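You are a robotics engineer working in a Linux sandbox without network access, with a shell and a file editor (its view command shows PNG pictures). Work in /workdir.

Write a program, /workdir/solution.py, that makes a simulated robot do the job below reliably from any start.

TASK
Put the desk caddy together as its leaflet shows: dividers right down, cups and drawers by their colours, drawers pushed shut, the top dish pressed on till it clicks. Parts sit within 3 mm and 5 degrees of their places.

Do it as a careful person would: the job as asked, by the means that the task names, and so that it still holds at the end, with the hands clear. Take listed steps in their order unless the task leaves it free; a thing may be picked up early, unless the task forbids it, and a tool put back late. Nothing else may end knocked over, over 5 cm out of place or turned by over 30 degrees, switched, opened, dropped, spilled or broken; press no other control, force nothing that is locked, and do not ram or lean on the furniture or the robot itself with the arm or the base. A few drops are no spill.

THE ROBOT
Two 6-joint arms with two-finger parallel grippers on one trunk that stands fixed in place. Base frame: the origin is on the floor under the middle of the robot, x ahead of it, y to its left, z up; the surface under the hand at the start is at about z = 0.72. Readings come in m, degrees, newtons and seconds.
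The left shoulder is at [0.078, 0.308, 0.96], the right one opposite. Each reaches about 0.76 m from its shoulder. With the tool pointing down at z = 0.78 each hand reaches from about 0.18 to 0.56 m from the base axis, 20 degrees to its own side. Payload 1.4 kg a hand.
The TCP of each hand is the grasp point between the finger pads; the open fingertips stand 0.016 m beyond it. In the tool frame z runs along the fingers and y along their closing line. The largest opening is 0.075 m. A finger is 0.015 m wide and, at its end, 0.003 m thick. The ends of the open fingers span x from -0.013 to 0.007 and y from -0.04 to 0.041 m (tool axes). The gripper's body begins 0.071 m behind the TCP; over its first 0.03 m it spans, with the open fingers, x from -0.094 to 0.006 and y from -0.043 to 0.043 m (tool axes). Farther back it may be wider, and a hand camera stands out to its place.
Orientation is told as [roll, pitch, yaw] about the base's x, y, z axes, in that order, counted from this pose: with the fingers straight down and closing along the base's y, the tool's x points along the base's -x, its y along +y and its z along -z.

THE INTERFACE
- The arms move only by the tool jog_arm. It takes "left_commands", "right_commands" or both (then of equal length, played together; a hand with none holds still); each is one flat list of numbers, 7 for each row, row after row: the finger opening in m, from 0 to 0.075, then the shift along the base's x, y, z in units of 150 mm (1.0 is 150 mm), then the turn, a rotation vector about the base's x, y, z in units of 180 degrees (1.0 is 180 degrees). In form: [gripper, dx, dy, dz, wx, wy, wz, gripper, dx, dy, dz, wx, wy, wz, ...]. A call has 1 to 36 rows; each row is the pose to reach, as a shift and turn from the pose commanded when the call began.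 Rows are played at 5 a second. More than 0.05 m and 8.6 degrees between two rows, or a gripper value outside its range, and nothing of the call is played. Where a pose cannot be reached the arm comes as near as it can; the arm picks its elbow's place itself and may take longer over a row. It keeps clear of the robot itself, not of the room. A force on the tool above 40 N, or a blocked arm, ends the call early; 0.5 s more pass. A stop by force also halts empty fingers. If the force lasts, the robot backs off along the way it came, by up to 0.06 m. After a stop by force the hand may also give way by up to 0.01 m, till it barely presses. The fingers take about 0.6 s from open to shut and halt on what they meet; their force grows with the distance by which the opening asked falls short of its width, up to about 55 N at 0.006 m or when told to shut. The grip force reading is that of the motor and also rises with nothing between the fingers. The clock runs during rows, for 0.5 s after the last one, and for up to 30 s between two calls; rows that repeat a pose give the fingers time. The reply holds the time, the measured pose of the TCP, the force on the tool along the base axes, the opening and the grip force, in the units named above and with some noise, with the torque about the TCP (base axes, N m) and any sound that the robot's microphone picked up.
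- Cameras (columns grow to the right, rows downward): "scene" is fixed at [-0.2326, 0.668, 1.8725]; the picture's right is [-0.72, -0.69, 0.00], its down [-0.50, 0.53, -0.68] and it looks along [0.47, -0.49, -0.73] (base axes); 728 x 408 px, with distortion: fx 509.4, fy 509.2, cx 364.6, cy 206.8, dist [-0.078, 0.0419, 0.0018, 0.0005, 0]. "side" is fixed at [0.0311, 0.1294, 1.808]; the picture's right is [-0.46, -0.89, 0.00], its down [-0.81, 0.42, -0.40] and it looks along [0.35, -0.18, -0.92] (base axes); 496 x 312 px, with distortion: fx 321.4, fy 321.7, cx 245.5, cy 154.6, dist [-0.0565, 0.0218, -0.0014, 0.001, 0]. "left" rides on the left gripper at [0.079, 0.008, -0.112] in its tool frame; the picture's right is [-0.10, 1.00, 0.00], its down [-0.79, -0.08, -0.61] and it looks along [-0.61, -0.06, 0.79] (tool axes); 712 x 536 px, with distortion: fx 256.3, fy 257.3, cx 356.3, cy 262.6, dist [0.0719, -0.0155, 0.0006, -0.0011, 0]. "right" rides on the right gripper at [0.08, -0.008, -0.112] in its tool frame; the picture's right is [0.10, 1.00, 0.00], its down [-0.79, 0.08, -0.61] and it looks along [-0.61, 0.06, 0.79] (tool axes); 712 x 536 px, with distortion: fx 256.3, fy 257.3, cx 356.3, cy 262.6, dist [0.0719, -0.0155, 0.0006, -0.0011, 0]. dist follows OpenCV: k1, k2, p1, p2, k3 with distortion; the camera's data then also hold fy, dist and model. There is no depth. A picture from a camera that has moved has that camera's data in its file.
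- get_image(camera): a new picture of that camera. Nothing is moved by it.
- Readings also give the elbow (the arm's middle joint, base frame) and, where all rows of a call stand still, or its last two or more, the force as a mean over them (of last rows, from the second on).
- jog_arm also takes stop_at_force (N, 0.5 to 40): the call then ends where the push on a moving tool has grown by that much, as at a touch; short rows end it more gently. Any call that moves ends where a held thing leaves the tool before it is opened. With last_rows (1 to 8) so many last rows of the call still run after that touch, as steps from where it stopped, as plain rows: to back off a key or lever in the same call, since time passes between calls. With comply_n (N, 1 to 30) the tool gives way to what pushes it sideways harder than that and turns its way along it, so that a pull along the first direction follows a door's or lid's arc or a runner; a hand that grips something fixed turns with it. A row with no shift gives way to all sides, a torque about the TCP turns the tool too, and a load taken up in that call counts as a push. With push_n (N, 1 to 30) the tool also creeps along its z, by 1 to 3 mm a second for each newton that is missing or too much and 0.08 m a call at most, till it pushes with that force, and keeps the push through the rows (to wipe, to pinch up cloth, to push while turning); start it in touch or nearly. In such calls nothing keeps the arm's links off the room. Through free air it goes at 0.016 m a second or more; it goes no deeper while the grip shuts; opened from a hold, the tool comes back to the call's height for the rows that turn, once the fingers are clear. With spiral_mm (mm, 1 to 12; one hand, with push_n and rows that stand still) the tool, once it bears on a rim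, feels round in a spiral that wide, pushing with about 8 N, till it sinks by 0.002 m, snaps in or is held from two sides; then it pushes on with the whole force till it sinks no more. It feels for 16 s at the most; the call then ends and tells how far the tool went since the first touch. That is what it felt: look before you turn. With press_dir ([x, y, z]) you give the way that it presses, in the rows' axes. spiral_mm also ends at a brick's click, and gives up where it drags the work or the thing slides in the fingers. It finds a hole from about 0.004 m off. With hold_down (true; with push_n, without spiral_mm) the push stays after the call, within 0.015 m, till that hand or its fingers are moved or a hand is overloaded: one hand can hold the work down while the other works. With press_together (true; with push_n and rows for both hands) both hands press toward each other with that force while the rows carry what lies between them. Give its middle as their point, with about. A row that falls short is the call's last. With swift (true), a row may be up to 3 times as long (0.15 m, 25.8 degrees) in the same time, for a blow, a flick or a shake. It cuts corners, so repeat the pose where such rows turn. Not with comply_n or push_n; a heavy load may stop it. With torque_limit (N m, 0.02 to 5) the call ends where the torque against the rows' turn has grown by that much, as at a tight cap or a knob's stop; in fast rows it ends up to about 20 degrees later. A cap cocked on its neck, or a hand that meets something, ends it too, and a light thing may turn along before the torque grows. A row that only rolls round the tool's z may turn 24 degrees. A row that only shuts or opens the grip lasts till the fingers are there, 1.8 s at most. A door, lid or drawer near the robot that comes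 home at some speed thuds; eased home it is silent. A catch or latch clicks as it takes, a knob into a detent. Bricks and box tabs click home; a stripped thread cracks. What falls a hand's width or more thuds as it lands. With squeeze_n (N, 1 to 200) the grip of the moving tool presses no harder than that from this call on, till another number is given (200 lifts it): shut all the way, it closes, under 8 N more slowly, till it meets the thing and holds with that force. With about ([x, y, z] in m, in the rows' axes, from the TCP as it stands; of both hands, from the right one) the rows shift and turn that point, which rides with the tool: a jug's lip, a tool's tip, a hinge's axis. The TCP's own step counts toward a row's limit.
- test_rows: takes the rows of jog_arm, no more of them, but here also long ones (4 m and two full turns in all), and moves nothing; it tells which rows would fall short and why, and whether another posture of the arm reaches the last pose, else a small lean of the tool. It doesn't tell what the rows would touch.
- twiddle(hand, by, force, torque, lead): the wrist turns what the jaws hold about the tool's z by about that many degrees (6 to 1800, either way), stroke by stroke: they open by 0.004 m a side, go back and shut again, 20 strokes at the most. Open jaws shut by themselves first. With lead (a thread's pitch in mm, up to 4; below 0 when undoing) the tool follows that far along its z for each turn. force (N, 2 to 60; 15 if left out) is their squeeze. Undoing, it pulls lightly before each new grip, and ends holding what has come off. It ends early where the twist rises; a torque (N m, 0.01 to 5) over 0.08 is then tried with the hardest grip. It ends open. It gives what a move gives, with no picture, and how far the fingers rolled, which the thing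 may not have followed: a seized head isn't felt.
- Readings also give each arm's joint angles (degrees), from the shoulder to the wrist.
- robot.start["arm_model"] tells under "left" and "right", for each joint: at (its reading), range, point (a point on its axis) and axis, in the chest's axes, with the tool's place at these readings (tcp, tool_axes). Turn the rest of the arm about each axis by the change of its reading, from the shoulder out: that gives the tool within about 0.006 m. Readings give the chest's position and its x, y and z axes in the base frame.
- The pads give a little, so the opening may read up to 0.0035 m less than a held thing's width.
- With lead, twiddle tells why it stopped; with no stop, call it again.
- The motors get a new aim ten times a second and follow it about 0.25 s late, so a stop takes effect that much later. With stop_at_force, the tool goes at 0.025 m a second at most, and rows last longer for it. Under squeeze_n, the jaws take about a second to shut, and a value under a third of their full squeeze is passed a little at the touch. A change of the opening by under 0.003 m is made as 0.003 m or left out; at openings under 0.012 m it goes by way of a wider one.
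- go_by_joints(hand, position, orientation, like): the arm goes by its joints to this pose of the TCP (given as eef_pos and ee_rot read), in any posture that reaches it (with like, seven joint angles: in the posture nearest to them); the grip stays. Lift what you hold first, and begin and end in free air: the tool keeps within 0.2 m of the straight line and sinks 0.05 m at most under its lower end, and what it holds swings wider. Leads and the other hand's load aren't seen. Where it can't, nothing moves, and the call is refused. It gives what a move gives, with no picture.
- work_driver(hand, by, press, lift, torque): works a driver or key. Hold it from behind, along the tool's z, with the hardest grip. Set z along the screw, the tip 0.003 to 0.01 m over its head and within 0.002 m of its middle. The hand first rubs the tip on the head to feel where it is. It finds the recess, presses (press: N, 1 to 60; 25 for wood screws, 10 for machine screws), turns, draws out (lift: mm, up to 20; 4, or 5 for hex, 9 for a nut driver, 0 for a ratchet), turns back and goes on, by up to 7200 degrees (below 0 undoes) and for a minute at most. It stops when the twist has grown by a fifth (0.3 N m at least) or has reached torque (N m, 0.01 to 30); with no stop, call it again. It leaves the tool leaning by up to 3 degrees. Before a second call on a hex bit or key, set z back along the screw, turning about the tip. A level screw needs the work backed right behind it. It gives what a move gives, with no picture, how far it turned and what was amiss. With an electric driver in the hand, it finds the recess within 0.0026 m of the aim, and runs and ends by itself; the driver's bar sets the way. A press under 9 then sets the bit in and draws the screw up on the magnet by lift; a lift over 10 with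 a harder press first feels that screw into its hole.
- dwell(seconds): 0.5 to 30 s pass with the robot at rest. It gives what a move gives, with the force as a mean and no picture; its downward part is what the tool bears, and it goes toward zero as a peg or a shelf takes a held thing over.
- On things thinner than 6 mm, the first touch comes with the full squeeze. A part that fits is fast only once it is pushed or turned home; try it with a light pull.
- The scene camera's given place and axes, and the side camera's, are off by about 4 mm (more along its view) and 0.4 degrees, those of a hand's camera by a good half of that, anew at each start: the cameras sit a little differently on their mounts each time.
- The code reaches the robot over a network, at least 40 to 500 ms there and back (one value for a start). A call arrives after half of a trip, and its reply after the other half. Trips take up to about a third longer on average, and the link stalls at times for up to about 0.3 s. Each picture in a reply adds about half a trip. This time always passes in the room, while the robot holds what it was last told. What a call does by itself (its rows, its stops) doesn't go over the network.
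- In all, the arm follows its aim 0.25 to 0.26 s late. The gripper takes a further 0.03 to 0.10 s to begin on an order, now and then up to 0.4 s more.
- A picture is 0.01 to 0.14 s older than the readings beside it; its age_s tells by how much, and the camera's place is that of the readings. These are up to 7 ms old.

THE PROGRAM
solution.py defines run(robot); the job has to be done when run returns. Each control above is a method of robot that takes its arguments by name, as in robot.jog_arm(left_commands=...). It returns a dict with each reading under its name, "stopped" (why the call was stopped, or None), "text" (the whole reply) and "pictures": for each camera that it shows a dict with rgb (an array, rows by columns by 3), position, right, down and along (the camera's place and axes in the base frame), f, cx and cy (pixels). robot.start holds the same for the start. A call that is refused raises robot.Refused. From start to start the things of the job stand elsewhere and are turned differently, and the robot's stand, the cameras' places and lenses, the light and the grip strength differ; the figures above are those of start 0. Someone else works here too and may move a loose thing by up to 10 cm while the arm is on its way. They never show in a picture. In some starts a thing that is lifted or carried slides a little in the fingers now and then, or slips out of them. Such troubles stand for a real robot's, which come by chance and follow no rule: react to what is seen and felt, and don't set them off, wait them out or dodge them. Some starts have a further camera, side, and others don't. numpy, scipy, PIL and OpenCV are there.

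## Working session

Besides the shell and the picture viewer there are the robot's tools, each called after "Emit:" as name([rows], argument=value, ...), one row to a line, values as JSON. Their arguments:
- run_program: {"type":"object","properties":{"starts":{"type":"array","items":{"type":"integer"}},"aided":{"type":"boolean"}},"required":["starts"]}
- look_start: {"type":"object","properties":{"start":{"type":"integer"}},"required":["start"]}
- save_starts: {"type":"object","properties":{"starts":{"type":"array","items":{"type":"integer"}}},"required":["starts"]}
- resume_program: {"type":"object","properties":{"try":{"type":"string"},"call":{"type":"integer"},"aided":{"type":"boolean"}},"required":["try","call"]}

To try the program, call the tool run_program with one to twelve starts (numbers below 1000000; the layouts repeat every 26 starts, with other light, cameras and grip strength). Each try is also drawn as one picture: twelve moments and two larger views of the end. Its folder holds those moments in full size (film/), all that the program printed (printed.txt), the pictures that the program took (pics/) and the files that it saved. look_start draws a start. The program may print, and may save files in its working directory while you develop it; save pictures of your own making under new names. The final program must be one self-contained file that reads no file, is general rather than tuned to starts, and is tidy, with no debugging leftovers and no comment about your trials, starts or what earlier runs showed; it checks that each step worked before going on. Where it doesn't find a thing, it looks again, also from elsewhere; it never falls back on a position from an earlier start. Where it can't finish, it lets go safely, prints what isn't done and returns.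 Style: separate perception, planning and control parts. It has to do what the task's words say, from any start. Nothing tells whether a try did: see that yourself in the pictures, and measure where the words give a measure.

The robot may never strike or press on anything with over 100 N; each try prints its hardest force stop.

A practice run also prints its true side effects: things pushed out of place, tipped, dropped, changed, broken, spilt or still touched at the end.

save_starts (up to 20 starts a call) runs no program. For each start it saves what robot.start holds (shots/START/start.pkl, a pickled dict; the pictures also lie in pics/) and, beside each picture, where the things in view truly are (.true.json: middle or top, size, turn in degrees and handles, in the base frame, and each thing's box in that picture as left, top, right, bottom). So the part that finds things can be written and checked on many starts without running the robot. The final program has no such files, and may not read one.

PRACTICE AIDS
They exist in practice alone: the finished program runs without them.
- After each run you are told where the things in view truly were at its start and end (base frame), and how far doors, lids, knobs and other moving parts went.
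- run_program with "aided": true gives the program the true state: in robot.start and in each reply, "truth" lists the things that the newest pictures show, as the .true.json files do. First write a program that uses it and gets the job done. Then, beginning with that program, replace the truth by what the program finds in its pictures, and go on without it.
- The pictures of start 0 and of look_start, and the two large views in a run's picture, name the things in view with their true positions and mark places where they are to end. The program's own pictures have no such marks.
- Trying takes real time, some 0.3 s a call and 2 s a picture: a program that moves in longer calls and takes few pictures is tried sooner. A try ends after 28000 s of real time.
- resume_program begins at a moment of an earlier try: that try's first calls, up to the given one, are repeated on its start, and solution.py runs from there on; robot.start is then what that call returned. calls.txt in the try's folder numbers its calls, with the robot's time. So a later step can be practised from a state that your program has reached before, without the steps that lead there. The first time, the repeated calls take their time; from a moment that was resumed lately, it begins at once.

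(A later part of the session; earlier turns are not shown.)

Emit:
run_program(starts=[62,63,64,65,66,67,68,69,70,71,72,73], aided=true)

```text
start 62: the program ran to its end; ended at 1101 s after 651 calls; force stops 0; side effects: none; picture: runs/027_start62/film.png
truly, at the start (base frame, m): caddy body middle [0.522, -0.018, 0.77], turned -87.0 degrees; low long divider middle [0.59, -0.277, 0.751], turned -80.0 degrees; tall long divider middle [0.64, -0.268, 0.759], turned -80.0 degrees; sloped cross divider middle [0.494, -0.257, 0.762], turned -80.0 degrees; sloped cross divider middle [0.505, -0.326, 0.762], turned -80.0 degrees; blue pen cup middle [0.384, -0.266, 0.773], turned -80.0 degrees; pink clip cup middle [0.399, -0.354, 0.761], turned -80.0 degrees; red caddy drawer middle [0.39, 0.276, 0.737], turned -92.0 degrees; yellow caddy drawer middle [0.387, 0.19, 0.737], turned -92.0 degrees; green caddy drawer middle [0.545, 0.27, 0.737], turned -92.0 degrees; caddy top dish middle [0.545, 0.184, 0.735], turned -92.0 degrees; caddy drawers tray middle [0.464, 0.23, 0.725], turned -92.0 degrees; packet of large gloves middle [0.611, 0.442, 0.723], its own corners [[0.498, 0.349, 0.721], [0.613, 0.355, 0.72], [0.613, 0.53, 0.72], [0.499, 0.534, 0.726]], 75% lying open
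truly, at the end (base frame, m): caddy body middle [0.515, -0.028, 0.77], turned -91.0 degrees; low long divider middle [0.496, -0.057, 0.751], turned -91.0 degrees; tall long divider middle [0.533, -0.057, 0.759], turned -91.0 degrees; sloped cross divider middle [0.515, -0.027, 0.762], turned -91.0 degrees; sloped cross divider middle [0.514, -0.086, 0.762], turned -91.0 degrees; blue pen cup middle [0.553, -0.057, 0.773], turned -90.0 degrees; pink clip cup middle [0.475, -0.057, 0.761], turned -90.0 degrees; red caddy drawer middle [0.508, 0.062, 0.737], turned -90.0 degrees; yellow caddy drawer middle [0.507, 0.062, 0.767], turned -90.0 degrees; green caddy drawer middle [0.507, 0.062, 0.797], turned -90.0 degrees; caddy top dish middle [0.516, 0.062, 0.825], turned -91.0 degrees; caddy dividers tray middle [0.484, -0.284, 0.729], turned -79.0 degrees; caddy drawers tray middle [0.464, 0.23, 0.725], turned -92.0 degrees; packet of large gloves middle [0.611, 0.442, 0.723], its own corners [[0.498, 0.349, 0.721], [0.613, 0.355, 0.72], [0.613, 0.53, 0.72], [0.499, 0.534, 0.726]], 75% lying open; loose stack of plastic gloves middle [0.584, -0.548, 0.723], its own corners [[0.527, -0.481, 0.722], [0.524, -0.614, 0.723], [0.664, -0.604, 0.723], [0.644, -0.473, 0.722]], 100% lying open
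truly, parts that move: upper organiser drawer slides from 0 (shut) to 145 (open) mm: 0 at the start, 0 to 0 on the way, 0 at the end; lower organiser drawer slides from 0 (shut) to 145 (open) mm: 0 at the start, 0 to 0 on the way, 0 at the end
Setback: the red drawer is not right home.
Not done: nothing

start 63: the program ran to its end; ended at 901 s after 535 calls; force stops 0; side effects: none; picture: runs/027_start63/film.png
truly, at the start (base frame, m): caddy body middle [0.564, -0.042, 0.77], turned -62.0 degrees; low long divider middle [0.577, -0.34, 0.751], turned -102.0 degrees; tall long divider middle [0.626, -0.35, 0.759], turned -102.0 degrees; sloped cross divider middle [0.495, -0.287, 0.762], turned -102.0 degrees; sloped cross divider middle [0.48, -0.356, 0.762], turned -102.0 degrees; blue pen cup middle [0.389, -0.255, 0.773], turned -102.0 degrees; pink clip cup middle [0.37, -0.343, 0.761], turned -102.0 degrees; red caddy drawer middle [0.359, 0.284, 0.737], turned -91.0 degrees; yellow caddy drawer middle [0.357, 0.198, 0.737], turned -91.0 degrees; green caddy drawer middle [0.514, 0.281, 0.737], turned -91.0 degrees; caddy top dish middle [0.515, 0.195, 0.735], turned -91.0 degrees; caddy drawers tray middle [0.434, 0.239, 0.725], turned -91.0 degrees; packet of large gloves middle [0.611, 0.442, 0.723], its own corners [[0.498, 0.349, 0.721], [0.613, 0.355, 0.72], [0.613, 0.53, 0.72], [0.499, 0.534, 0.726]], 75% lying open; caddy dividers tray middle [0.499, -0.324, 0.729], turned -102.0 degrees
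truly, at the end (base frame, m): caddy body middle [0.524, -0.053, 0.77], turned -90.0 degrees; low long divider middle [0.505, -0.081, 0.751], turned -91.0 degrees; tall long divider middle [0.543, -0.081, 0.759], turned -91.0 degrees; sloped cross divider middle [0.524, -0.051, 0.762], turned -90.0 degrees; sloped cross divider middle [0.523, -0.11, 0.762], turned -91.0 degrees; blue pen cup middle [0.562, -0.083, 0.773], turned -91.0 degrees; pink clip cup middle [0.485, -0.08, 0.761], turned -90.0 degrees; red caddy drawer middle [0.517, 0.037, 0.737], turned -90.0 degrees; yellow caddy drawer middle [0.517, 0.037, 0.767], turned -90.0 degrees; green caddy drawer middle [0.518, 0.037, 0.797], turned -90.0 degrees; caddy top dish middle [0.525, 0.037, 0.825], turned -90.0 degrees; caddy drawers tray middle [0.434, 0.239, 0.725], turned -91.0 degrees; caddy dividers tray middle [0.493, -0.323, 0.729], turned -102.0 degrees; packet of large gloves middle [0.611, 0.442, 0.723], its own corners [[0.498, 0.349, 0.721], [0.613, 0.355, 0.72], [0.613, 0.53, 0.72], [0.499, 0.534, 0.726]], 75% lying open; loose stack of plastic gloves middle [0.584, -0.548, 0.723], its own corners [[0.527, -0.481, 0.722], [0.524, -0.614, 0.723], [0.664, -0.604, 0.723], [0.644, -0.473, 0.722]], 100% lying open
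truly, parts that move: upper organiser drawer slides from 0 (shut) to 145 (open) mm: 0 at the start, 0 to 0 on the way, 0 at the end; lower organiser drawer slides from 0 (shut) to 145 (open) mm: 0 at the start, 0 to 0 on the way, 0 at the end
Not done: nothing

start 64: the program ran to its end; ended at 977 s after 533 calls; force stops 0; side effects: none; picture: runs/027_start64/film.png
truly, at the start (base frame, m): caddy body middle [0.565, -0.049, 0.77], turned -91.0 degrees; low long divider middle [0.572, -0.318, 0.751], turned -90.0 degrees; tall long divider middle [0.622, -0.318, 0.759], turned -90.0 degrees; sloped cross divider middle [0.481, -0.282, 0.762], turned -90.0 degrees; sloped cross divider middle [0.48, -0.352, 0.762], turned -90.0 degrees; blue pen cup middle [0.371, -0.272, 0.773], turned -90.0 degrees; pink clip cup middle [0.37, -0.362, 0.761], turned -90.0 degrees; red caddy drawer middle [0.393, 0.279, 0.737], turned -90.0 degrees; yellow caddy drawer middle [0.393, 0.193, 0.737], turned -90.0 degrees; green caddy drawer middle [0.548, 0.28, 0.737], turned -90.0 degrees; caddy top dish middle [0.551, 0.194, 0.735], turned -90.0 degrees; caddy drawers tray middle [0.469, 0.236, 0.725], turned -90.0 degrees; caddy dividers tray middle [0.492, -0.317, 0.729], turned -90.0 degrees; loose stack of plastic gloves middle [0.584, -0.548, 0.723], its own corners [[0.527, -0.481, 0.722], [0.524, -0.614, 0.723], [0.664, -0.604, 0.723], [0.644, -0.473, 0.722]], 100% lying open
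truly, at the end (base frame, m): caddy body middle [0.515, -0.049, 0.77], turned -93.0 degrees; low long divider middle [0.495, -0.077, 0.751], turned -93.0 degrees; tall long divider middle [0.532, -0.079, 0.759], turned -93.0 degrees; sloped cross divider middle [0.515, -0.048, 0.762], turned -93.0 degrees; sloped cross divider middle [0.512, -0.107, 0.762], turned -93.0 degrees; blue pen cup middle [0.551, -0.08, 0.773], turned -93.0 degrees; pink clip cup middle [0.476, -0.076, 0.761], turned -93.0 degrees; red caddy drawer middle [0.513, 0.041, 0.737], turned -93.0 degrees; yellow caddy drawer middle [0.513, 0.041, 0.767], turned -93.0 degrees; green caddy drawer middle [0.513, 0.041, 0.797], turned -93.0 degrees; caddy top dish middle [0.52, 0.041, 0.825], turned -92.0 degrees; caddy drawers tray middle [0.469, 0.236, 0.725], turned -90.0 degrees; caddy dividers tray middle [0.476, -0.308, 0.729], turned -90.0 degrees; packet of large gloves middle [0.611, 0.442, 0.723], its own corners [[0.498, 0.349, 0.721], [0.613, 0.355, 0.72], [0.613, 0.53, 0.72], [0.499, 0.534, 0.726]], 75% lying open; loose stack of plastic gloves middle [0.584, -0.548, 0.723], its own corners [[0.527, -0.481, 0.722], [0.524, -0.614, 0.723], [0.664, -0.604, 0.723], [0.644, -0.473, 0.722]], 100% lying open
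truly, parts that move: upper organiser drawer slides from 0 (shut) to 145 (open) mm: 0 at the start, 0 to 0 on the way, 0 at the end; lower organiser drawer slides from 0 (shut) to 145 (open) mm: 0 at the start, 0 to 0 on the way, 0 at the end
Not done: nothing

start 65: the program ran to its end; ended at 1582 s after 779 calls; force stops 0; side effects: none; picture: runs/027_start65/film.png
truly, at the start (base frame, m): caddy body middle [0.547, -0.019, 0.77], turned -88.0 degrees; low long divider middle [0.558, -0.296, 0.751], turned -76.0 degrees; tall long divider middle [0.607, -0.285, 0.759], turned -76.0 degrees; sloped cross divider middle [0.461, -0.284, 0.762], turned -76.0 degrees; sloped cross divider middle [0.477, -0.352, 0.762], turned -76.0 degrees; blue pen cup middle [0.351, -0.3, 0.773], turned -76.0 degrees; pink clip cup middle [0.372, -0.388, 0.761], turned -76.0 degrees; red caddy drawer middle [0.368, 0.265, 0.737], turned -89.0 degrees; yellow caddy drawer middle [0.37, 0.18, 0.737], turned -89.0 degrees; green caddy drawer middle [0.523, 0.269, 0.737], turned -89.0 degrees; caddy top dish middle [0.528, 0.183, 0.735], turned -89.0 degrees; caddy drawers tray middle [0.445, 0.224, 0.725], turned -89.0 degrees; packet of large gloves middle [0.611, 0.442, 0.723], its own corners [[0.498, 0.349, 0.721], [0.613, 0.355, 0.72], [0.613, 0.53, 0.72], [0.499, 0.534, 0.726]], 75% lying open; caddy dividers tray middle [0.481, -0.315, 0.729], turned -76.0 degrees
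truly, at the end (base frame, m): caddy body middle [0.54, -0.04, 0.77], turned -92.0 degrees; low long divider middle [0.52, -0.067, 0.751], turned -92.0 degrees; tall long divider middle [0.558, -0.069, 0.759], turned -92.0 degrees; sloped cross divider middle [0.54, -0.038, 0.762], turned -92.0 degrees; sloped cross divider middle [0.538, -0.098, 0.762], turned -92.0 degrees; blue pen cup middle [0.577, -0.069, 0.773], turned -93.0 degrees; pink clip cup middle [0.5, -0.067, 0.761], turned -92.0 degrees; red caddy drawer middle [0.536, 0.05, 0.737], turned -92.0 degrees; yellow caddy drawer middle [0.535, 0.05, 0.767], turned -92.0 degrees; green caddy drawer middle [0.535, 0.05, 0.797], turned -92.0 degrees; caddy top dish middle [0.543, 0.05, 0.825], turned -92.0 degrees; caddy drawers tray middle [0.445, 0.224, 0.725], turned -89.0 degrees; caddy dividers tray middle [0.477, -0.316, 0.729], turned -76.0 degrees; packet of large gloves middle [0.611, 0.442, 0.723], its own corners [[0.498, 0.349, 0.721], [0.613, 0.355, 0.72], [0.613, 0.53, 0.72], [0.499, 0.534, 0.726]], 75% lying open; loose stack of plastic gloves middle [0.584, -0.548, 0.723], its own corners [[0.527, -0.481, 0.722], [0.524, -0.614, 0.723], [0.664, -0.604, 0.723], [0.644, -0.473, 0.722]], 100% lying open
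truly, parts that move: upper organiser drawer slides from 0 (shut) to 145 (open) mm: 0 at the start, 0 to 0 on the way, 0 at the end; lower organiser drawer slides from 0 (shut) to 145 (open) mm: 0 at the start, 0 to 0 on the way, 0 at the end
Setback: the green drawer is not where it was.
Setback: the top dish is not right home.
Setback: the top dish is not right home.
Setback: the top dish is not right home.
Setback: the top dish is not right home.
Not done: nothing

start 66: the program ran to its end; ended at 995 s after 637 calls; force stops 0; side effects: none; picture: runs/027_start66/film.png
truly, at the start (base frame, m): caddy body middle [0.502, -0.023, 0.77], turned -97.0 degrees; low long divider middle [0.549, -0.318, 0.751], turned -103.0 degrees; tall long divider middle [0.598, -0.329, 0.759], turned -103.0 degrees; sloped cross divider middle [0.467, -0.264, 0.762], turned -103.0 degrees; sloped cross divider middle [0.451, -0.332, 0.762], turned -103.0 degrees; blue pen cup middle [0.362, -0.23, 0.773], turned -103.0 degrees; pink clip cup middle [0.342, -0.317, 0.761], turned -103.0 degrees; red caddy drawer middle [0.414, 0.274, 0.737], turned -93.0 degrees; yellow caddy drawer middle [0.409, 0.189, 0.737], turned -93.0 degrees; green caddy drawer middle [0.569, 0.266, 0.737], turned -93.0 degrees; caddy top dish middle [0.567, 0.18, 0.735], turned -93.0 degrees; caddy drawers tray middle [0.488, 0.228, 0.725], turned -93.0 degrees; caddy dividers tray middle [0.471, -0.3, 0.729], turned -103.0 degrees
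truly, at the end (base frame, m): caddy body middle [0.53, -0.027, 0.77], turned -94.0 degrees; low long divider middle [0.508, -0.054, 0.751], turned -94.0 degrees; tall long divider middle [0.546, -0.057, 0.759], turned -94.0 degrees; sloped cross divider middle [0.529, -0.026, 0.762], turned -94.0 degrees; sloped cross divider middle [0.525, -0.085, 0.762], turned -94.0 degrees; blue pen cup middle [0.567, -0.059, 0.773], turned -94.0 degrees; pink clip cup middle [0.49, -0.054, 0.761], turned -94.0 degrees; red caddy drawer middle [0.528, 0.064, 0.737], turned -94.0 degrees; yellow caddy drawer middle [0.529, 0.064, 0.767], turned -94.0 degrees; green caddy drawer middle [0.529, 0.064, 0.797], turned -94.0 degrees; caddy top dish middle [0.536, 0.063, 0.825], turned -93.0 degrees; caddy dividers tray middle [0.471, -0.301, 0.729], turned -103.0 degrees; caddy drawers tray middle [0.488, 0.228, 0.725], turned -93.0 degrees; packet of large gloves middle [0.611, 0.442, 0.723], its own corners [[0.498, 0.349, 0.721], [0.613, 0.355, 0.72], [0.613, 0.53, 0.72], [0.499, 0.534, 0.726]], 75% lying open; loose stack of plastic gloves middle [0.584, -0.548, 0.723], its own corners [[0.527, -0.481, 0.722], [0.524, -0.614, 0.723], [0.664, -0.604, 0.723], [0.644, -0.473, 0.722]], 100% lying open
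truly, parts that move: upper organiser drawer slides from 0 (shut) to 145 (open) mm: 0 at the start, 0 to 0 on the way, 0 at the end; lower organiser drawer slides from 0 (shut) to 145 (open) mm: 0 at the start, 0 to 0 on the way, 0 at the end
Setback: the blue cup is not right home.
Not done: nothing

start 67: the program ran to its end; ended at 923 s after 494 calls; force stops 0; side effects: none; picture: runs/027_start67/film.png
truly, at the start (base frame, m): caddy body middle [0.504, -0.049, 0.77], turned -98.0 degrees; low long divider middle [0.566, -0.317, 0.751], turned -95.0 degrees; tall long divider middle [0.616, -0.321, 0.759], turned -95.0 degrees; sloped cross divider middle [0.477, -0.274, 0.762], turned -95.0 degrees; sloped cross divider middle [0.471, -0.344, 0.762], turned -95.0 degrees; blue pen cup middle [0.368, -0.255, 0.773], turned -95.0 degrees; pink clip cup middle [0.361, -0.345, 0.761], turned -95.0 degrees; red caddy drawer middle [0.434, 0.281, 0.737], turned -93.0 degrees; yellow caddy drawer middle [0.429, 0.195, 0.737], turned -93.0 degrees; green caddy drawer middle [0.589, 0.273, 0.737], turned -93.0 degrees; caddy top dish middle [0.587, 0.187, 0.735], turned -93.0 degrees; caddy drawers tray middle [0.508, 0.235, 0.725], turned -93.0 degrees; packet of large gloves middle [0.611, 0.442, 0.723], its own corners [[0.498, 0.349, 0.721], [0.613, 0.355, 0.72], [0.613, 0.53, 0.72], [0.499, 0.534, 0.726]], 75% lying open; caddy dividers tray middle [0.486, -0.31, 0.729], turned -95.0 degrees; loose stack of plastic gloves middle [0.584, -0.548, 0.723], its own corners [[0.527, -0.481, 0.722], [0.524, -0.614, 0.723], [0.664, -0.604, 0.723], [0.644, -0.473, 0.722]], 100% lying open
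truly, at the end (base frame, m): caddy body middle [0.51, -0.05, 0.77], turned -100.0 degrees; low long divider middle [0.486, -0.075, 0.751], turned -100.0 degrees; tall long divider middle [0.523, -0.082, 0.759], turned -100.0 degrees; sloped cross divider middle [0.51, -0.049, 0.762], turned -99.0 degrees; sloped cross divider middle [0.5, -0.107, 0.762], turned -100.0 degrees; blue pen cup middle [0.544, -0.085, 0.773], turned -100.0 degrees; pink clip cup middle [0.467, -0.072, 0.761], turned -99.0 degrees; red caddy drawer middle [0.518, 0.04, 0.737], turned -100.0 degrees; yellow caddy drawer middle [0.518, 0.04, 0.767], turned -100.0 degrees; green caddy drawer middle [0.519, 0.04, 0.797], turned -100.0 degrees; caddy top dish middle [0.526, 0.039, 0.825], turned -99.0 degrees; caddy dividers tray middle [0.482, -0.31, 0.729], turned -95.0 degrees; caddy drawers tray middle [0.508, 0.235, 0.725], turned -93.0 degrees; packet of large gloves middle [0.611, 0.442, 0.723], its own corners [[0.498, 0.349, 0.721], [0.613, 0.355, 0.72], [0.613, 0.53, 0.72], [0.499, 0.534, 0.726]], 75% lying open; loose stack of plastic gloves middle [0.584, -0.548, 0.723], its own corners [[0.527, -0.481, 0.722], [0.524, -0.614, 0.723], [0.664, -0.604, 0.723], [0.644, -0.473, 0.722]], 100% lying open
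truly, parts that move: upper organiser drawer slides from 0 (shut) to 145 (open) mm: 0 at the start, 0 to 0 on the way, 0 at the end; lower organiser drawer slides from 0 (shut) to 145 (open) mm: 0 at the start, 0 to 0 on the way, 0 at the end
Not done: nothing

start 68: the program ran to its end; ended at 847 s after 514 calls; force stops 0; side effects: none; picture: runs/027_start68/film.png
truly, at the start (base frame, m): caddy body middle [0.537, -0.017, 0.77], turned -94.0 degrees; low long divider middle [0.561, -0.311, 0.751], turned -90.0 degrees; tall long divider middle [0.611, -0.311, 0.759], turned -90.0 degrees; sloped cross divider middle [0.469, -0.276, 0.762], turned -90.0 degrees; sloped cross divider middle [0.469, -0.346, 0.762], turned -90.0 degrees; blue pen cup middle [0.359, -0.266, 0.773], turned -90.0 degrees; pink clip cup middle [0.359, -0.356, 0.761], turned -90.0 degrees; red caddy drawer middle [0.431, 0.281, 0.737], turned -94.0 degrees; yellow caddy drawer middle [0.426, 0.195, 0.737], turned -94.0 degrees; green caddy drawer middle [0.586, 0.271, 0.737], turned -94.0 degrees; caddy top dish middle [0.584, 0.185, 0.735], turned -94.0 degrees; caddy dividers tray middle [0.481, -0.311, 0.729], turned -90.0 degrees; caddy drawers tray middle [0.505, 0.233, 0.725], turned -94.0 degrees; packet of large gloves middle [0.611, 0.442, 0.723], its own corners [[0.498, 0.349, 0.721], [0.613, 0.355, 0.72], [0.613, 0.53, 0.72], [0.499, 0.534, 0.726]], 75% lying open; loose stack of plastic gloves middle [0.584, -0.548, 0.723], its own corners [[0.527, -0.481, 0.722], [0.524, -0.614, 0.723], [0.664, -0.604, 0.723], [0.644, -0.473, 0.722]], 100% lying open
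truly, at the end (base frame, m): caddy body middle [0.528, -0.029, 0.77], turned -91.0 degrees; low long divider middle [0.508, -0.058, 0.751], turned -91.0 degrees; tall long divider middle [0.547, -0.058, 0.759], turned -91.0 degrees; sloped cross divider middle [0.528, -0.028, 0.762], turned -90.0 degrees; sloped cross divider middle [0.527, -0.087, 0.762], turned -91.0 degrees; blue pen cup middle [0.565, -0.06, 0.773], turned -91.0 degrees; pink clip cup middle [0.489, -0.058, 0.761], turned -91.0 degrees; red caddy drawer middle [0.523, 0.061, 0.737], turned -91.0 degrees; yellow caddy drawer middle [0.523, 0.061, 0.767], turned -91.0 degrees; green caddy drawer middle [0.523, 0.061, 0.797], turned -91.0 degrees; caddy top dish middle [0.53, 0.061, 0.825], turned -92.0 degrees; caddy dividers tray middle [0.478, -0.308, 0.729], turned -90.0 degrees; caddy drawers tray middle [0.505, 0.233, 0.725], turned -94.0 degrees; packet of large gloves middle [0.611, 0.442, 0.723], its own corners [[0.498, 0.349, 0.721], [0.613, 0.355, 0.72], [0.613, 0.53, 0.72], [0.499, 0.534, 0.726]], 75% lying open; loose stack of plastic gloves middle [0.584, -0.548, 0.723], its own corners [[0.527, -0.481, 0.722], [0.524, -0.614, 0.723], [0.664, -0.604, 0.723], [0.644, -0.473, 0.722]], 100% lying open
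truly, parts that move: upper organiser drawer slides from 0 (shut) to 145 (open) mm: 0 at the start, 0 to 0 on the way, 0 at the end; lower organiser drawer slides from 0 (shut) to 145 (open) mm: 0 at the start, 0 to 0 on the way, 0 at the end
Not done: nothing

start 69: the program ran to its end; ended at 1030 s after 577 calls; force stops 0; side effects: none; picture: runs/027_start69/film.png
truly, at the start (base frame, m): caddy body middle [0.547, -0.031, 0.77], turned -88.0 degrees; low long divider middle [0.531, -0.283, 0.751], turned -81.0 degrees; tall long divider middle [0.581, -0.275, 0.759], turned -81.0 degrees; sloped cross divider middle [0.435, -0.263, 0.762], turned -81.0 degrees; sloped cross divider middle [0.446, -0.333, 0.762], turned -81.0 degrees; blue pen cup middle [0.325, -0.271, 0.773], turned -81.0 degrees; pink clip cup middle [0.339, -0.36, 0.761], turned -81.0 degrees; red caddy drawer middle [0.471, 0.268, 0.737], turned -88.0 degrees; yellow caddy drawer middle [0.474, 0.182, 0.737], turned -88.0 degrees; green caddy drawer middle [0.626, 0.275, 0.737], turned -88.0 degrees; caddy top dish middle [0.632, 0.189, 0.735], turned -88.0 degrees; packet of large gloves middle [0.611, 0.442, 0.723], its own corners [[0.498, 0.349, 0.721], [0.613, 0.355, 0.72], [0.613, 0.53, 0.72], [0.499, 0.534, 0.726]], 75% lying open; caddy drawers tray middle [0.548, 0.228, 0.725], turned -88.0 degrees; caddy dividers tray middle [0.452, -0.296, 0.729], turned -81.0 degrees
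truly, at the end (base frame, m): caddy body middle [0.525, -0.032, 0.77], turned -92.0 degrees; low long divider middle [0.504, -0.059, 0.751], turned -92.0 degrees; tall long divider middle [0.543, -0.061, 0.759], turned -92.0 degrees; sloped cross divider middle [0.524, -0.031, 0.762], turned -91.0 degrees; sloped cross divider middle [0.523, -0.089, 0.762], turned -91.0 degrees; blue pen cup middle [0.562, -0.061, 0.773], turned -91.0 degrees; pink clip cup middle [0.484, -0.06, 0.761], turned -91.0 degrees; red caddy drawer middle [0.52, 0.059, 0.737], turned -92.0 degrees; yellow caddy drawer middle [0.52, 0.058, 0.767], turned -91.0 degrees; green caddy drawer middle [0.52, 0.058, 0.797], turned -92.0 degrees; caddy top dish middle [0.527, 0.058, 0.825], turned -92.0 degrees; caddy dividers tray middle [0.452, -0.296, 0.729], turned -81.0 degrees; caddy drawers tray middle [0.548, 0.228, 0.725], turned -88.0 degrees; packet of large gloves middle [0.611, 0.442, 0.723], its own corners [[0.498, 0.349, 0.721], [0.613, 0.355, 0.72], [0.613, 0.53, 0.72], [0.499, 0.534, 0.726]], 75% lying open; loose stack of plastic gloves middle [0.584, -0.548, 0.723], its own corners [[0.527, -0.481, 0.722], [0.524, -0.614, 0.723], [0.664, -0.604, 0.723], [0.644, -0.473, 0.722]], 100% lying open; desk caddy leaflet middle [0.76, -0.258, 0.853], turned -94.0 degrees
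truly, parts that move: upper organiser drawer slides from 0 (shut) to 145 (open) mm: 0 at the start, 0 to 0 on the way, 0 at the end; lower organiser drawer slides from 0 (shut) to 145 (open) mm: 0 at the start, 0 to 0 on the way, 0 at the end
Setback: the left arm stopped: stopped in row 5 (left hand): the held thing left the tool; the commanded pose is now the measured one.
Not done: nothing

start 70: the program ran to its end; ended at 969 s after 544 calls; force stops 0; side effects: none; picture: runs/027_start70/film.png
truly, at the start (base frame, m): caddy body middle [0.547, -0.015, 0.77], turned -98.0 degrees; low long divider middle [0.582, -0.303, 0.751], turned -100.0 degrees; tall long divider middle [0.631, -0.311, 0.759], turned -100.0 degrees; sloped cross divider middle [0.497, -0.253, 0.762], turned -100.0 degrees; sloped cross divider middle [0.485, -0.322, 0.762], turned -100.0 degrees; blue pen cup middle [0.391, -0.224, 0.773], turned -100.0 degrees; pink clip cup middle [0.375, -0.313, 0.761], turned -100.0 degrees; red caddy drawer middle [0.391, 0.278, 0.737], turned -92.0 degrees; yellow caddy drawer middle [0.388, 0.192, 0.737], turned -92.0 degrees; green caddy drawer middle [0.546, 0.274, 0.737], turned -92.0 degrees; caddy top dish middle [0.546, 0.188, 0.735], turned -92.0 degrees; caddy drawers tray middle [0.465, 0.233, 0.725], turned -92.0 degrees; caddy dividers tray middle [0.503, -0.289, 0.729], turned -100.0 degrees; packet of large gloves middle [0.611, 0.442, 0.723], its own corners [[0.498, 0.349, 0.721], [0.613, 0.355, 0.72], [0.613, 0.53, 0.72], [0.499, 0.534, 0.726]], 75% lying open; loose stack of plastic gloves middle [0.584, -0.548, 0.723], its own corners [[0.527, -0.481, 0.722], [0.524, -0.614, 0.723], [0.664,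 -0.604, 0.723], [0.644, -0.473, 0.722]], 100% lying open
truly, at the end (base frame, m): caddy body middle [0.527, -0.03, 0.77], turned -91.0 degrees; low long divider middle [0.507, -0.058, 0.751], turned -91.0 degrees; tall long divider middle [0.545, -0.059, 0.759], turned -92.0 degrees; sloped cross divider middle [0.526, -0.029, 0.762], turned -91.0 degrees; sloped cross divider middle [0.525, -0.088, 0.762], turned -91.0 degrees; blue pen cup middle [0.564, -0.06, 0.773], turned -92.0 degrees; pink clip cup middle [0.488, -0.058, 0.761], turned -91.0 degrees; red caddy drawer middle [0.522, 0.061, 0.737], turned -92.0 degrees; yellow caddy drawer middle [0.522, 0.061, 0.767], turned -92.0 degrees; green caddy drawer middle [0.522, 0.061, 0.797], turned -91.0 degrees; caddy top dish middle [0.529, 0.06, 0.825], turned -92.0 degrees; caddy drawers tray middle [0.465, 0.233, 0.725], turned -92.0 degrees; caddy dividers tray middle [0.498, -0.289, 0.729], turned -100.0 degrees; packet of large gloves middle [0.611, 0.442, 0.723], its own corners [[0.498, 0.349, 0.721], [0.613, 0.355, 0.72], [0.613, 0.53, 0.72], [0.499, 0.534, 0.726]], 75% lying open; loose stack of plastic gloves middle [0.584, -0.548, 0.723], its own corners [[0.527, -0.481, 0.722], [0.524, -0.614, 0.723], [0.664, -0.604, 0.723], [0.644, -0.473, 0.722]], 100% lying open
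truly, parts that move: upper organiser drawer slides from 0 (shut) to 145 (open) mm: 0 at the start, 0 to 0 on the way, 0 at the end; lower organiser drawer slides from 0 (shut) to 145 (open) mm: 0 at the start, 0 to 0 on the way, 0 at the end
Setback: the red drawer is not where it was.
Not done: nothing

start 71: the program ran to its end; ended at 900 s after 528 calls; force stops 0; side effects: none; picture: runs/027_start71/film.png
truly, at the start (base frame, m): caddy body middle [0.504, -0.027, 0.77], turned -91.0 degrees; low long divider middle [0.525, -0.274, 0.751], turned -87.0 degrees; tall long divider middle [0.575, -0.271, 0.759], turned -87.0 degrees; sloped cross divider middle [0.431, -0.243, 0.762], turned -87.0 degrees; sloped cross divider middle [0.435, -0.313, 0.762], turned -87.0 degrees; blue pen cup middle [0.321, -0.239, 0.773], turned -87.0 degrees; pink clip cup middle [0.326, -0.329, 0.761], turned -87.0 degrees; red caddy drawer middle [0.396, 0.264, 0.737], turned -89.0 degrees; yellow caddy drawer middle [0.398, 0.178, 0.737], turned -89.0 degrees; green caddy drawer middle [0.551, 0.267, 0.737], turned -89.0 degrees; caddy top dish middle [0.556, 0.181, 0.735], turned -89.0 degrees; caddy drawers tray middle [0.473, 0.223, 0.725], turned -89.0 degrees; caddy dividers tray middle [0.445, -0.278, 0.729], turned -87.0 degrees; packet of large gloves middle [0.611, 0.442, 0.723], its own corners [[0.498, 0.349, 0.721], [0.613, 0.355, 0.72], [0.613, 0.53, 0.72], [0.499, 0.534, 0.726]], 75% lying open; loose stack of plastic gloves middle [0.584, -0.548, 0.723], its own corners [[0.527, -0.481, 0.722], [0.524, -0.614, 0.723], [0.664, -0.604, 0.723], [0.644, -0.473, 0.722]], 100% lying open
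truly, at the end (base frame, m): caddy body middle [0.521, -0.039, 0.77], turned -91.0 degrees; low long divider middle [0.501, -0.067, 0.751], turned -91.0 degrees; tall long divider middle [0.539, -0.068, 0.759], turned -91.0 degrees; sloped cross divider middle [0.521, -0.037, 0.762], turned -91.0 degrees; sloped cross divider middle [0.52, -0.096, 0.762], turned -91.0 degrees; blue pen cup middle [0.558, -0.068, 0.773], turned -91.0 degrees; pink clip cup middle [0.481, -0.067, 0.761], turned -91.0 degrees; red caddy drawer middle [0.516, 0.051, 0.737], turned -91.0 degrees; yellow caddy drawer middle [0.516, 0.051, 0.767], turned -91.0 degrees; green caddy drawer middle [0.516, 0.051, 0.797], turned -91.0 degrees; caddy top dish middle [0.523, 0.051, 0.825], turned -91.0 degrees; caddy dividers tray middle [0.445, -0.275, 0.729], turned -87.0 degrees; caddy drawers tray middle [0.473, 0.223, 0.725], turned -89.0 degrees; packet of large gloves middle [0.611, 0.442, 0.723], its own corners [[0.498, 0.349, 0.721], [0.613, 0.355, 0.72], [0.613, 0.53, 0.72], [0.499, 0.534, 0.726]], 75% lying open; loose stack of plastic gloves middle [0.584, -0.548, 0.723], its own corners [[0.527, -0.481, 0.722], [0.524, -0.614, 0.723], [0.664, -0.604, 0.723], [0.644, -0.473, 0.722]], 100% lying open
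truly, parts that move: upper organiser drawer slides from 0 (shut) to 145 (open) mm: 0 at the start, 0 to 0 on the way, 0 at the end; lower organiser drawer slides from 0 (shut) to 145 (open) mm: 0 at the start, 0 to 0 on the way, 0 at the end
Not done: nothing

start 72: the program ran to its end; ended at 1035 s after 569 calls; force stops 0; side effects: none; picture: runs/027_start72/film.png
truly, at the start (base frame, m): caddy body middle [0.558, -0.034, 0.77], turned -88.0 degrees; low long divider middle [0.584, -0.325, 0.751], turned -103.0 degrees; tall long divider middle [0.633, -0.337, 0.759], turned -103.0 degrees; sloped cross divider middle [0.503, -0.27, 0.762], turned -103.0 degrees; sloped cross divider middle [0.486, -0.338, 0.762], turned -103.0 degrees; blue pen cup middle [0.398, -0.234, 0.773], turned -103.0 degrees; pink clip cup middle [0.377, -0.322, 0.761], turned -103.0 degrees; red caddy drawer middle [0.392, 0.255, 0.737], turned -90.0 degrees; yellow caddy drawer middle [0.392, 0.169, 0.737], turned -90.0 degrees; green caddy drawer middle [0.547, 0.255, 0.737], turned -90.0 degrees; caddy top dish middle [0.55, 0.169, 0.735], turned -90.0 degrees; caddy drawers tray middle [0.468, 0.212, 0.725], turned -90.0 degrees; packet of large gloves middle [0.611, 0.442, 0.723], its own corners [[0.498, 0.349, 0.721], [0.613, 0.355, 0.72], [0.613, 0.53, 0.72], [0.499, 0.534, 0.726]], 75% lying open; caddy dividers tray middle [0.506, -0.306, 0.729], turned -103.0 degrees; loose stack of plastic gloves middle [0.584, -0.548, 0.723], its own corners [[0.527, -0.481, 0.722], [0.524, -0.614, 0.723], [0.664, -0.604, 0.723], [0.644, -0.473, 0.722]], 100% lying open
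truly, at the end (base frame, m): caddy body middle [0.524, -0.04, 0.77], turned -90.0 degrees; low long divider middle [0.505, -0.068, 0.751], turned -89.0 degrees; tall long divider middle [0.543, -0.068, 0.759], turned -90.0 degrees; sloped cross divider middle [0.524, -0.038, 0.762], turned -89.0 degrees; sloped cross divider middle [0.524, -0.097, 0.762], turned -89.0 degrees; blue pen cup middle [0.562, -0.068, 0.773], turned -90.0 degrees; pink clip cup middle [0.484, -0.068, 0.761], turned -89.0 degrees; red caddy drawer middle [0.516, 0.05, 0.737], turned -90.0 degrees; yellow caddy drawer middle [0.516, 0.049, 0.767], turned -90.0 degrees; green caddy drawer middle [0.516, 0.049, 0.797], turned -89.0 degrees; caddy top dish middle [0.523, 0.05, 0.825], turned -90.0 degrees; caddy dividers tray middle [0.502, -0.305, 0.729], turned -104.0 degrees; caddy drawers tray middle [0.468, 0.212, 0.725], turned -90.0 degrees; packet of large gloves middle [0.611, 0.442, 0.723], its own corners [[0.498, 0.349, 0.721], [0.613, 0.355, 0.72], [0.613, 0.53, 0.72], [0.499, 0.534, 0.726]], 75% lying open; loose stack of plastic gloves middle [0.584, -0.548, 0.723], its own corners [[0.527, -0.481, 0.722], [0.524, -0.614, 0.723], [0.664, -0.604, 0.723], [0.644, -0.473, 0.722]], 100% lying open
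truly, parts that move: upper organiser drawer slides from 0 (shut) to 145 (open) mm: 0 at the start, 0 to 0 on the way, 0 at the end; lower organiser drawer slides from 0 (shut) to 145 (open) mm: 0 at the start, 0 to 0 on the way, 0 at the end
Not done: nothing

start 73: the program ran to its end; ended at 982 s after 552 calls; force stops 0; side effects: none; picture: runs/027_start73/film.png
truly, at the start (base frame, m): caddy body middle [0.541, -0.032, 0.77], turned -99.0 degrees; low long divider middle [0.536, -0.297, 0.751], turned -95.0 degrees; tall long divider middle [0.586, -0.302, 0.759], turned -95.0 degrees; sloped cross divider middle [0.447, -0.255, 0.762], turned -95.0 degrees; sloped cross divider middle [0.441, -0.325, 0.762], turned -95.0 degrees; blue pen cup middle [0.339, -0.236, 0.773], turned -95.0 degrees; pink clip cup middle [0.331, -0.325, 0.761], turned -95.0 degrees; red caddy drawer middle [0.408, 0.269, 0.737], turned -93.0 degrees; yellow caddy drawer middle [0.404, 0.183, 0.737], turned -93.0 degrees; green caddy drawer middle [0.563, 0.261, 0.737], turned -93.0 degrees; caddy top dish middle [0.562, 0.175, 0.735], turned -93.0 degrees; caddy drawers tray middle [0.482, 0.222, 0.725], turned -93.0 degrees; packet of large gloves middle [0.611, 0.442, 0.723], its own corners [[0.498, 0.349, 0.721], [0.613, 0.355, 0.72], [0.613, 0.53, 0.72], [0.499, 0.534, 0.726]], 75% lying open; caddy dividers tray middle [0.456, -0.291, 0.729], turned -95.0 degrees
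truly, at the end (base frame, m): caddy body middle [0.534, -0.048, 0.77], turned -92.0 degrees; low long divider middle [0.514, -0.077, 0.751], turned -92.0 degrees; tall long divider middle [0.552, -0.078, 0.759], turned -92.0 degrees; sloped cross divider middle [0.534, -0.048, 0.762], turned -91.0 degrees; sloped cross divider middle [0.532, -0.107, 0.762], turned -92.0 degrees; blue pen cup middle [0.571, -0.08, 0.773], turned -92.0 degrees; pink clip cup middle [0.493, -0.075, 0.761], turned -91.0 degrees; red caddy drawer middle [0.529, 0.042, 0.737], turned -92.0 degrees; yellow caddy drawer middle [0.529, 0.042, 0.767], turned -91.0 degrees; green caddy drawer middle [0.529, 0.042, 0.797], turned -92.0 degrees; caddy top dish middle [0.537, 0.042, 0.825], turned -92.0 degrees; caddy dividers tray middle [0.457, -0.291, 0.729], turned -95.0 degrees; caddy drawers tray middle [0.482, 0.222, 0.725], turned -93.0 degrees; packet of large gloves middle [0.611, 0.442, 0.723], its own corners [[0.498, 0.349, 0.721], [0.613, 0.355, 0.72], [0.613, 0.53, 0.72], [0.499, 0.534, 0.726]], 75% lying open; loose stack of plastic gloves middle [0.584, -0.548, 0.723], its own corners [[0.527, -0.481, 0.722], [0.524, -0.614, 0.723], [0.664, -0.604, 0.723], [0.644, -0.473, 0.722]], 100% lying open
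truly, parts that move: upper organiser drawer slides from 0 (shut) to 145 (open) mm: 0 at the start, 0 to 0 on the way, 0 at the end; lower organiser drawer slides from 0 (shut) to 145 (open) mm: 0 at the start, 0 to 0 on the way, 0 at the end
Setback: the left arm stopped: stopped in row 5 (left hand): the held thing left the tool; the commanded pose is now the measured one.
Not done: nothing
```

```bash
cd /workdir/dev; cat lg.sh; ls ../runs/027_start65; grep -n "SETBACK\|SEATED" ../runs/027_start65/dev.txt | cut -c1-220; echo; grep -n "SETBACK\|SEATED" ../runs/027_start62/dev.txt | cut -c1-220; echo;  grep -n "SETBACK\|SEATED" ../runs/027_start66/dev.txt | cut -c1-220
```

```text
#!/bin/bash
# lg.sh RUN FROM TO [pattern]: compact log between calls
f=$(ls -d /workdir/runs/$1* | head -1)/dev.txt
sed -E 's/^([ 0-9.]+)(\[[0-9]+ [0-9]+s\])/\2 (\1)/' $f | awk -v a=${2:-0} -v b=${3:-99999} '{ if (match($0,/^\[[0-9]+/)) n=substr($0,2,RLENGTH-1)+0; if (n>=a && n<=b) print }' | sed -E 's/ [0-9]+s\]/]/; s/ +/ /g; s/\[ /[/g; s/ \]/]/g; s/-0\. /0 /g; s/\. / /g; s/\.\]/]/g; s/ tilt 0$//' | grep -E "${4:-.}" | cut -c1-${W:-220}
calls.txt
dev.txt
film
film.png
looks.pkl
moves.pkl
pics
printed.txt
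solution.py
46:[93 225s] SEATED? low long divider 0.2 0.4 true [0.2 0.5 0. ] yaw 0 tilt 0
68:[132 305s] SEATED? tall long divider 0.2 0.2 true [0.8 0.5 0. ] yaw 0 tilt 0
87:[166 372s] SEATED? left cross divider 0.3 0.6 true [1. 1. 0.] yaw 0 tilt 0
106:[200 439s] SEATED? right cross divider 0.2 0.7 true [-0. -1.  0.] yaw 0 tilt 0
128:[240 516s] SEATED? blue cup 1.1 0.6 true [-0.9 -2.2  0. ] yaw 0 tilt 0
148:[272 581s] SEATED? pink cup 0.4 0.4 true [-0.2 -0.8  0. ] yaw 0 tilt 0
178:[341 714s] SEATED? red drawer 0.4 0.1 true [ 0.2 -1.1  0.2] yaw 0 tilt 0
208:[405 829s] SEATED? yellow drawer 0.5 0.4 true [ 0.2 -0.1  0.2] yaw 1 tilt 0
212:[410 840s] SETBACK the green drawer is not where it was
246:[486 984s] SEATED? green drawer 0.4 0.2 true [-0.8 -0.2  0.2] yaw 0 tilt 0
271:[536 1092s] SEATED? top dish 1.6 2.2 true [-1.1  0.8  3. ] yaw 0 tilt 7
272:[536 1092s] SETBACK the top dish is not right home
275:[549 1118s] SEATED? top dish 1.5 2.3 true [-1.1  0.8  3. ] yaw 0 tilt 7
297:[589 1202s] SEATED? top dish 6.2 3.2 true [ 3.9 -0.   3. ] yaw -1 tilt 7
298:[589 1202s] SETBACK the top dish is not right home
301:[600 1219s] SEATED? top dish 5.2 1.8 true [ 3.9 -0.   3. ] yaw -1 tilt 7
333:[661 1342s] SEATED? top dish 2.6 1.5 true [-0.1  0.9  3. ] yaw -1 tilt 3
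334:[661 1342s] SETBACK the top dish is not right home
337:[674 1368s] SEATED? top dish 2.1 1.6 true [-0.1  0.9  3. ] yaw -1 tilt 3
359:[717 1456s] SEATED? top dish 5.5 2.8 true [2.9 2.  6. ] yaw -1 tilt 8
360:[717 1456s] SETBACK the top dish is not right home
363:[728 1474s] SEATED? top dish 5.8 0.9 true [2.9 2.  6. ] yaw -1 tilt 8
386:[766 1549s] SEATED? top dish 1.0 0.4 true [-0.  -0.1  0. ] yaw 0 tilt 0
388:[771 1563s] SEATED? red drawer 0.1 0.1 true [ 0.2 -0.1  0.2] yaw 0 tilt 0
390:[774 1567s] SEATED? yellow drawer 0.4 0.3 true [ 0.2 -1.1  0.2] yaw 0 tilt 0
392:[777 1571s] SEATED? green drawer 0.1 0.1 true [ 0.2 -1.1  0.2] yaw 0 tilt 0

46:[98 208s] SEATED? low long divider 0.3 0.4 true [0.2 0.5 0. ] yaw 0 tilt 0
65:[137 278s] SEATED? tall long divider 0.9 0.3 true [-0.2 -0.5  0. ] yaw 0 tilt 0
84:[168 329s] SEATED? left cross divider 0.7 0.6 true [0. 0. 0.] yaw 0 tilt 0
103:[205 390s] SEATED? right cross divider 0.2 0.8 true [1. 1. 0.] yaw 0 tilt 0
125:[244 452s] SEATED? blue cup 0.6 0.5 true [ 1.2 -0.2  0. ] yaw 1 tilt 0
145:[275 505s] SEATED? pink cup 0.7 0.2 true [1.8 0.2 0. ] yaw 0 tilt 0
213:[424 730s] SEATED? red drawer 3.1 0.2 true [-0.4 -3.9  0.2] yaw 1 tilt 0
214:[424 730s] SETBACK the red drawer is not right home
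217:[435 743s] SEATED? red drawer 2.9 0.2 true [-0.4 -3.9  0.2] yaw 1 tilt 0
221:[445 758s] SEATED? red drawer 0.2 0.3 true [-0.7 -0.9  0.2] yaw 1 tilt 0
259:[530 896s] SEATED? yellow drawer 1.3 0.2 true [ 0.2 -3.6  0.2] yaw 1 tilt 0
289:[594 997s] SEATED? green drawer 1.3 0.2 true [ 0.2 -2.6  0.2] yaw 1 tilt 0
313:[638 1074s] SEATED? top dish 0.7 0.3 true [-0.  -0.6  0. ] yaw 0 tilt 0
315:[643 1086s] SEATED? red drawer 0.5 0.4 true [ 0.1 -1.6  0.2] yaw 1 tilt 0
317:[646 1089s] SEATED? yellow drawer 1.4 0.4 true [ 0.2 -2.6  0.2] yaw 1 tilt 0
319:[649 1092s] SEATED? green drawer 1.2 0.2 true [ 0.2 -2.6  0.2] yaw 1 tilt 0

63:[122 228s] SEATED? low long divider 0.4 0.5 true [0.2 0.5 0. ] yaw 0 tilt 0
101:[198 340s] SEATED? tall long divider 0.3 0.1 true [0.8 0.5 0. ] yaw 0 tilt 0
120:[229 389s] SEATED? left cross divider 1.0 0.8 true [0. 0. 0.] yaw 0 tilt 0
143:[268 450s] SEATED? right cross divider 0.2 0.7 true [ 0. -0.  0.] yaw 0 tilt 0
168:[317 525s] SEATED? blue cup 2.3 0.6 true [1.2 1.8 0. ] yaw 0 tilt 0
169:[317 525s] SETBACK the blue cup is not right home
172:[327 536s] SEATED? blue cup 2.1 0.5 true [1.2 1.8 0. ] yaw 0 tilt 0
192:[363 590s] SEATED? pink cup 1.3 0.7 true [1.9 2.2 0. ] yaw 0 tilt 0
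230:[454 726s] SEATED? red drawer 0.2 0.2 true [0.2 0.3 0.2] yaw 0 tilt 0
260:[517 811s] SEATED? yellow drawer 0.3 0.4 true [ 0.4 -1.3  0.2] yaw 1 tilt 0
290:[581 901s] SEATED? green drawer 0.2 0.2 true [-0.7 -0.3  0.2] yaw 0 tilt 0
313:[624 970s] SEATED? top dish 0.7 0.4 true [-0.2 -0.3  0. ] yaw 1 tilt 0
315:[629 981s] SEATED? red drawer 0.4 0.3 true [-0.6 -1.3  0.2] yaw 0 tilt 0
317:[632 984s] SEATED? yellow drawer 0.7 0.4 true [-0.7 -0.3  0.2] yaw 0 tilt 0
319:[635 986s] SEATED? green drawer 0.1 0.2 true [-0.7 -0.3  0.2] yaw 0 tilt 0
```

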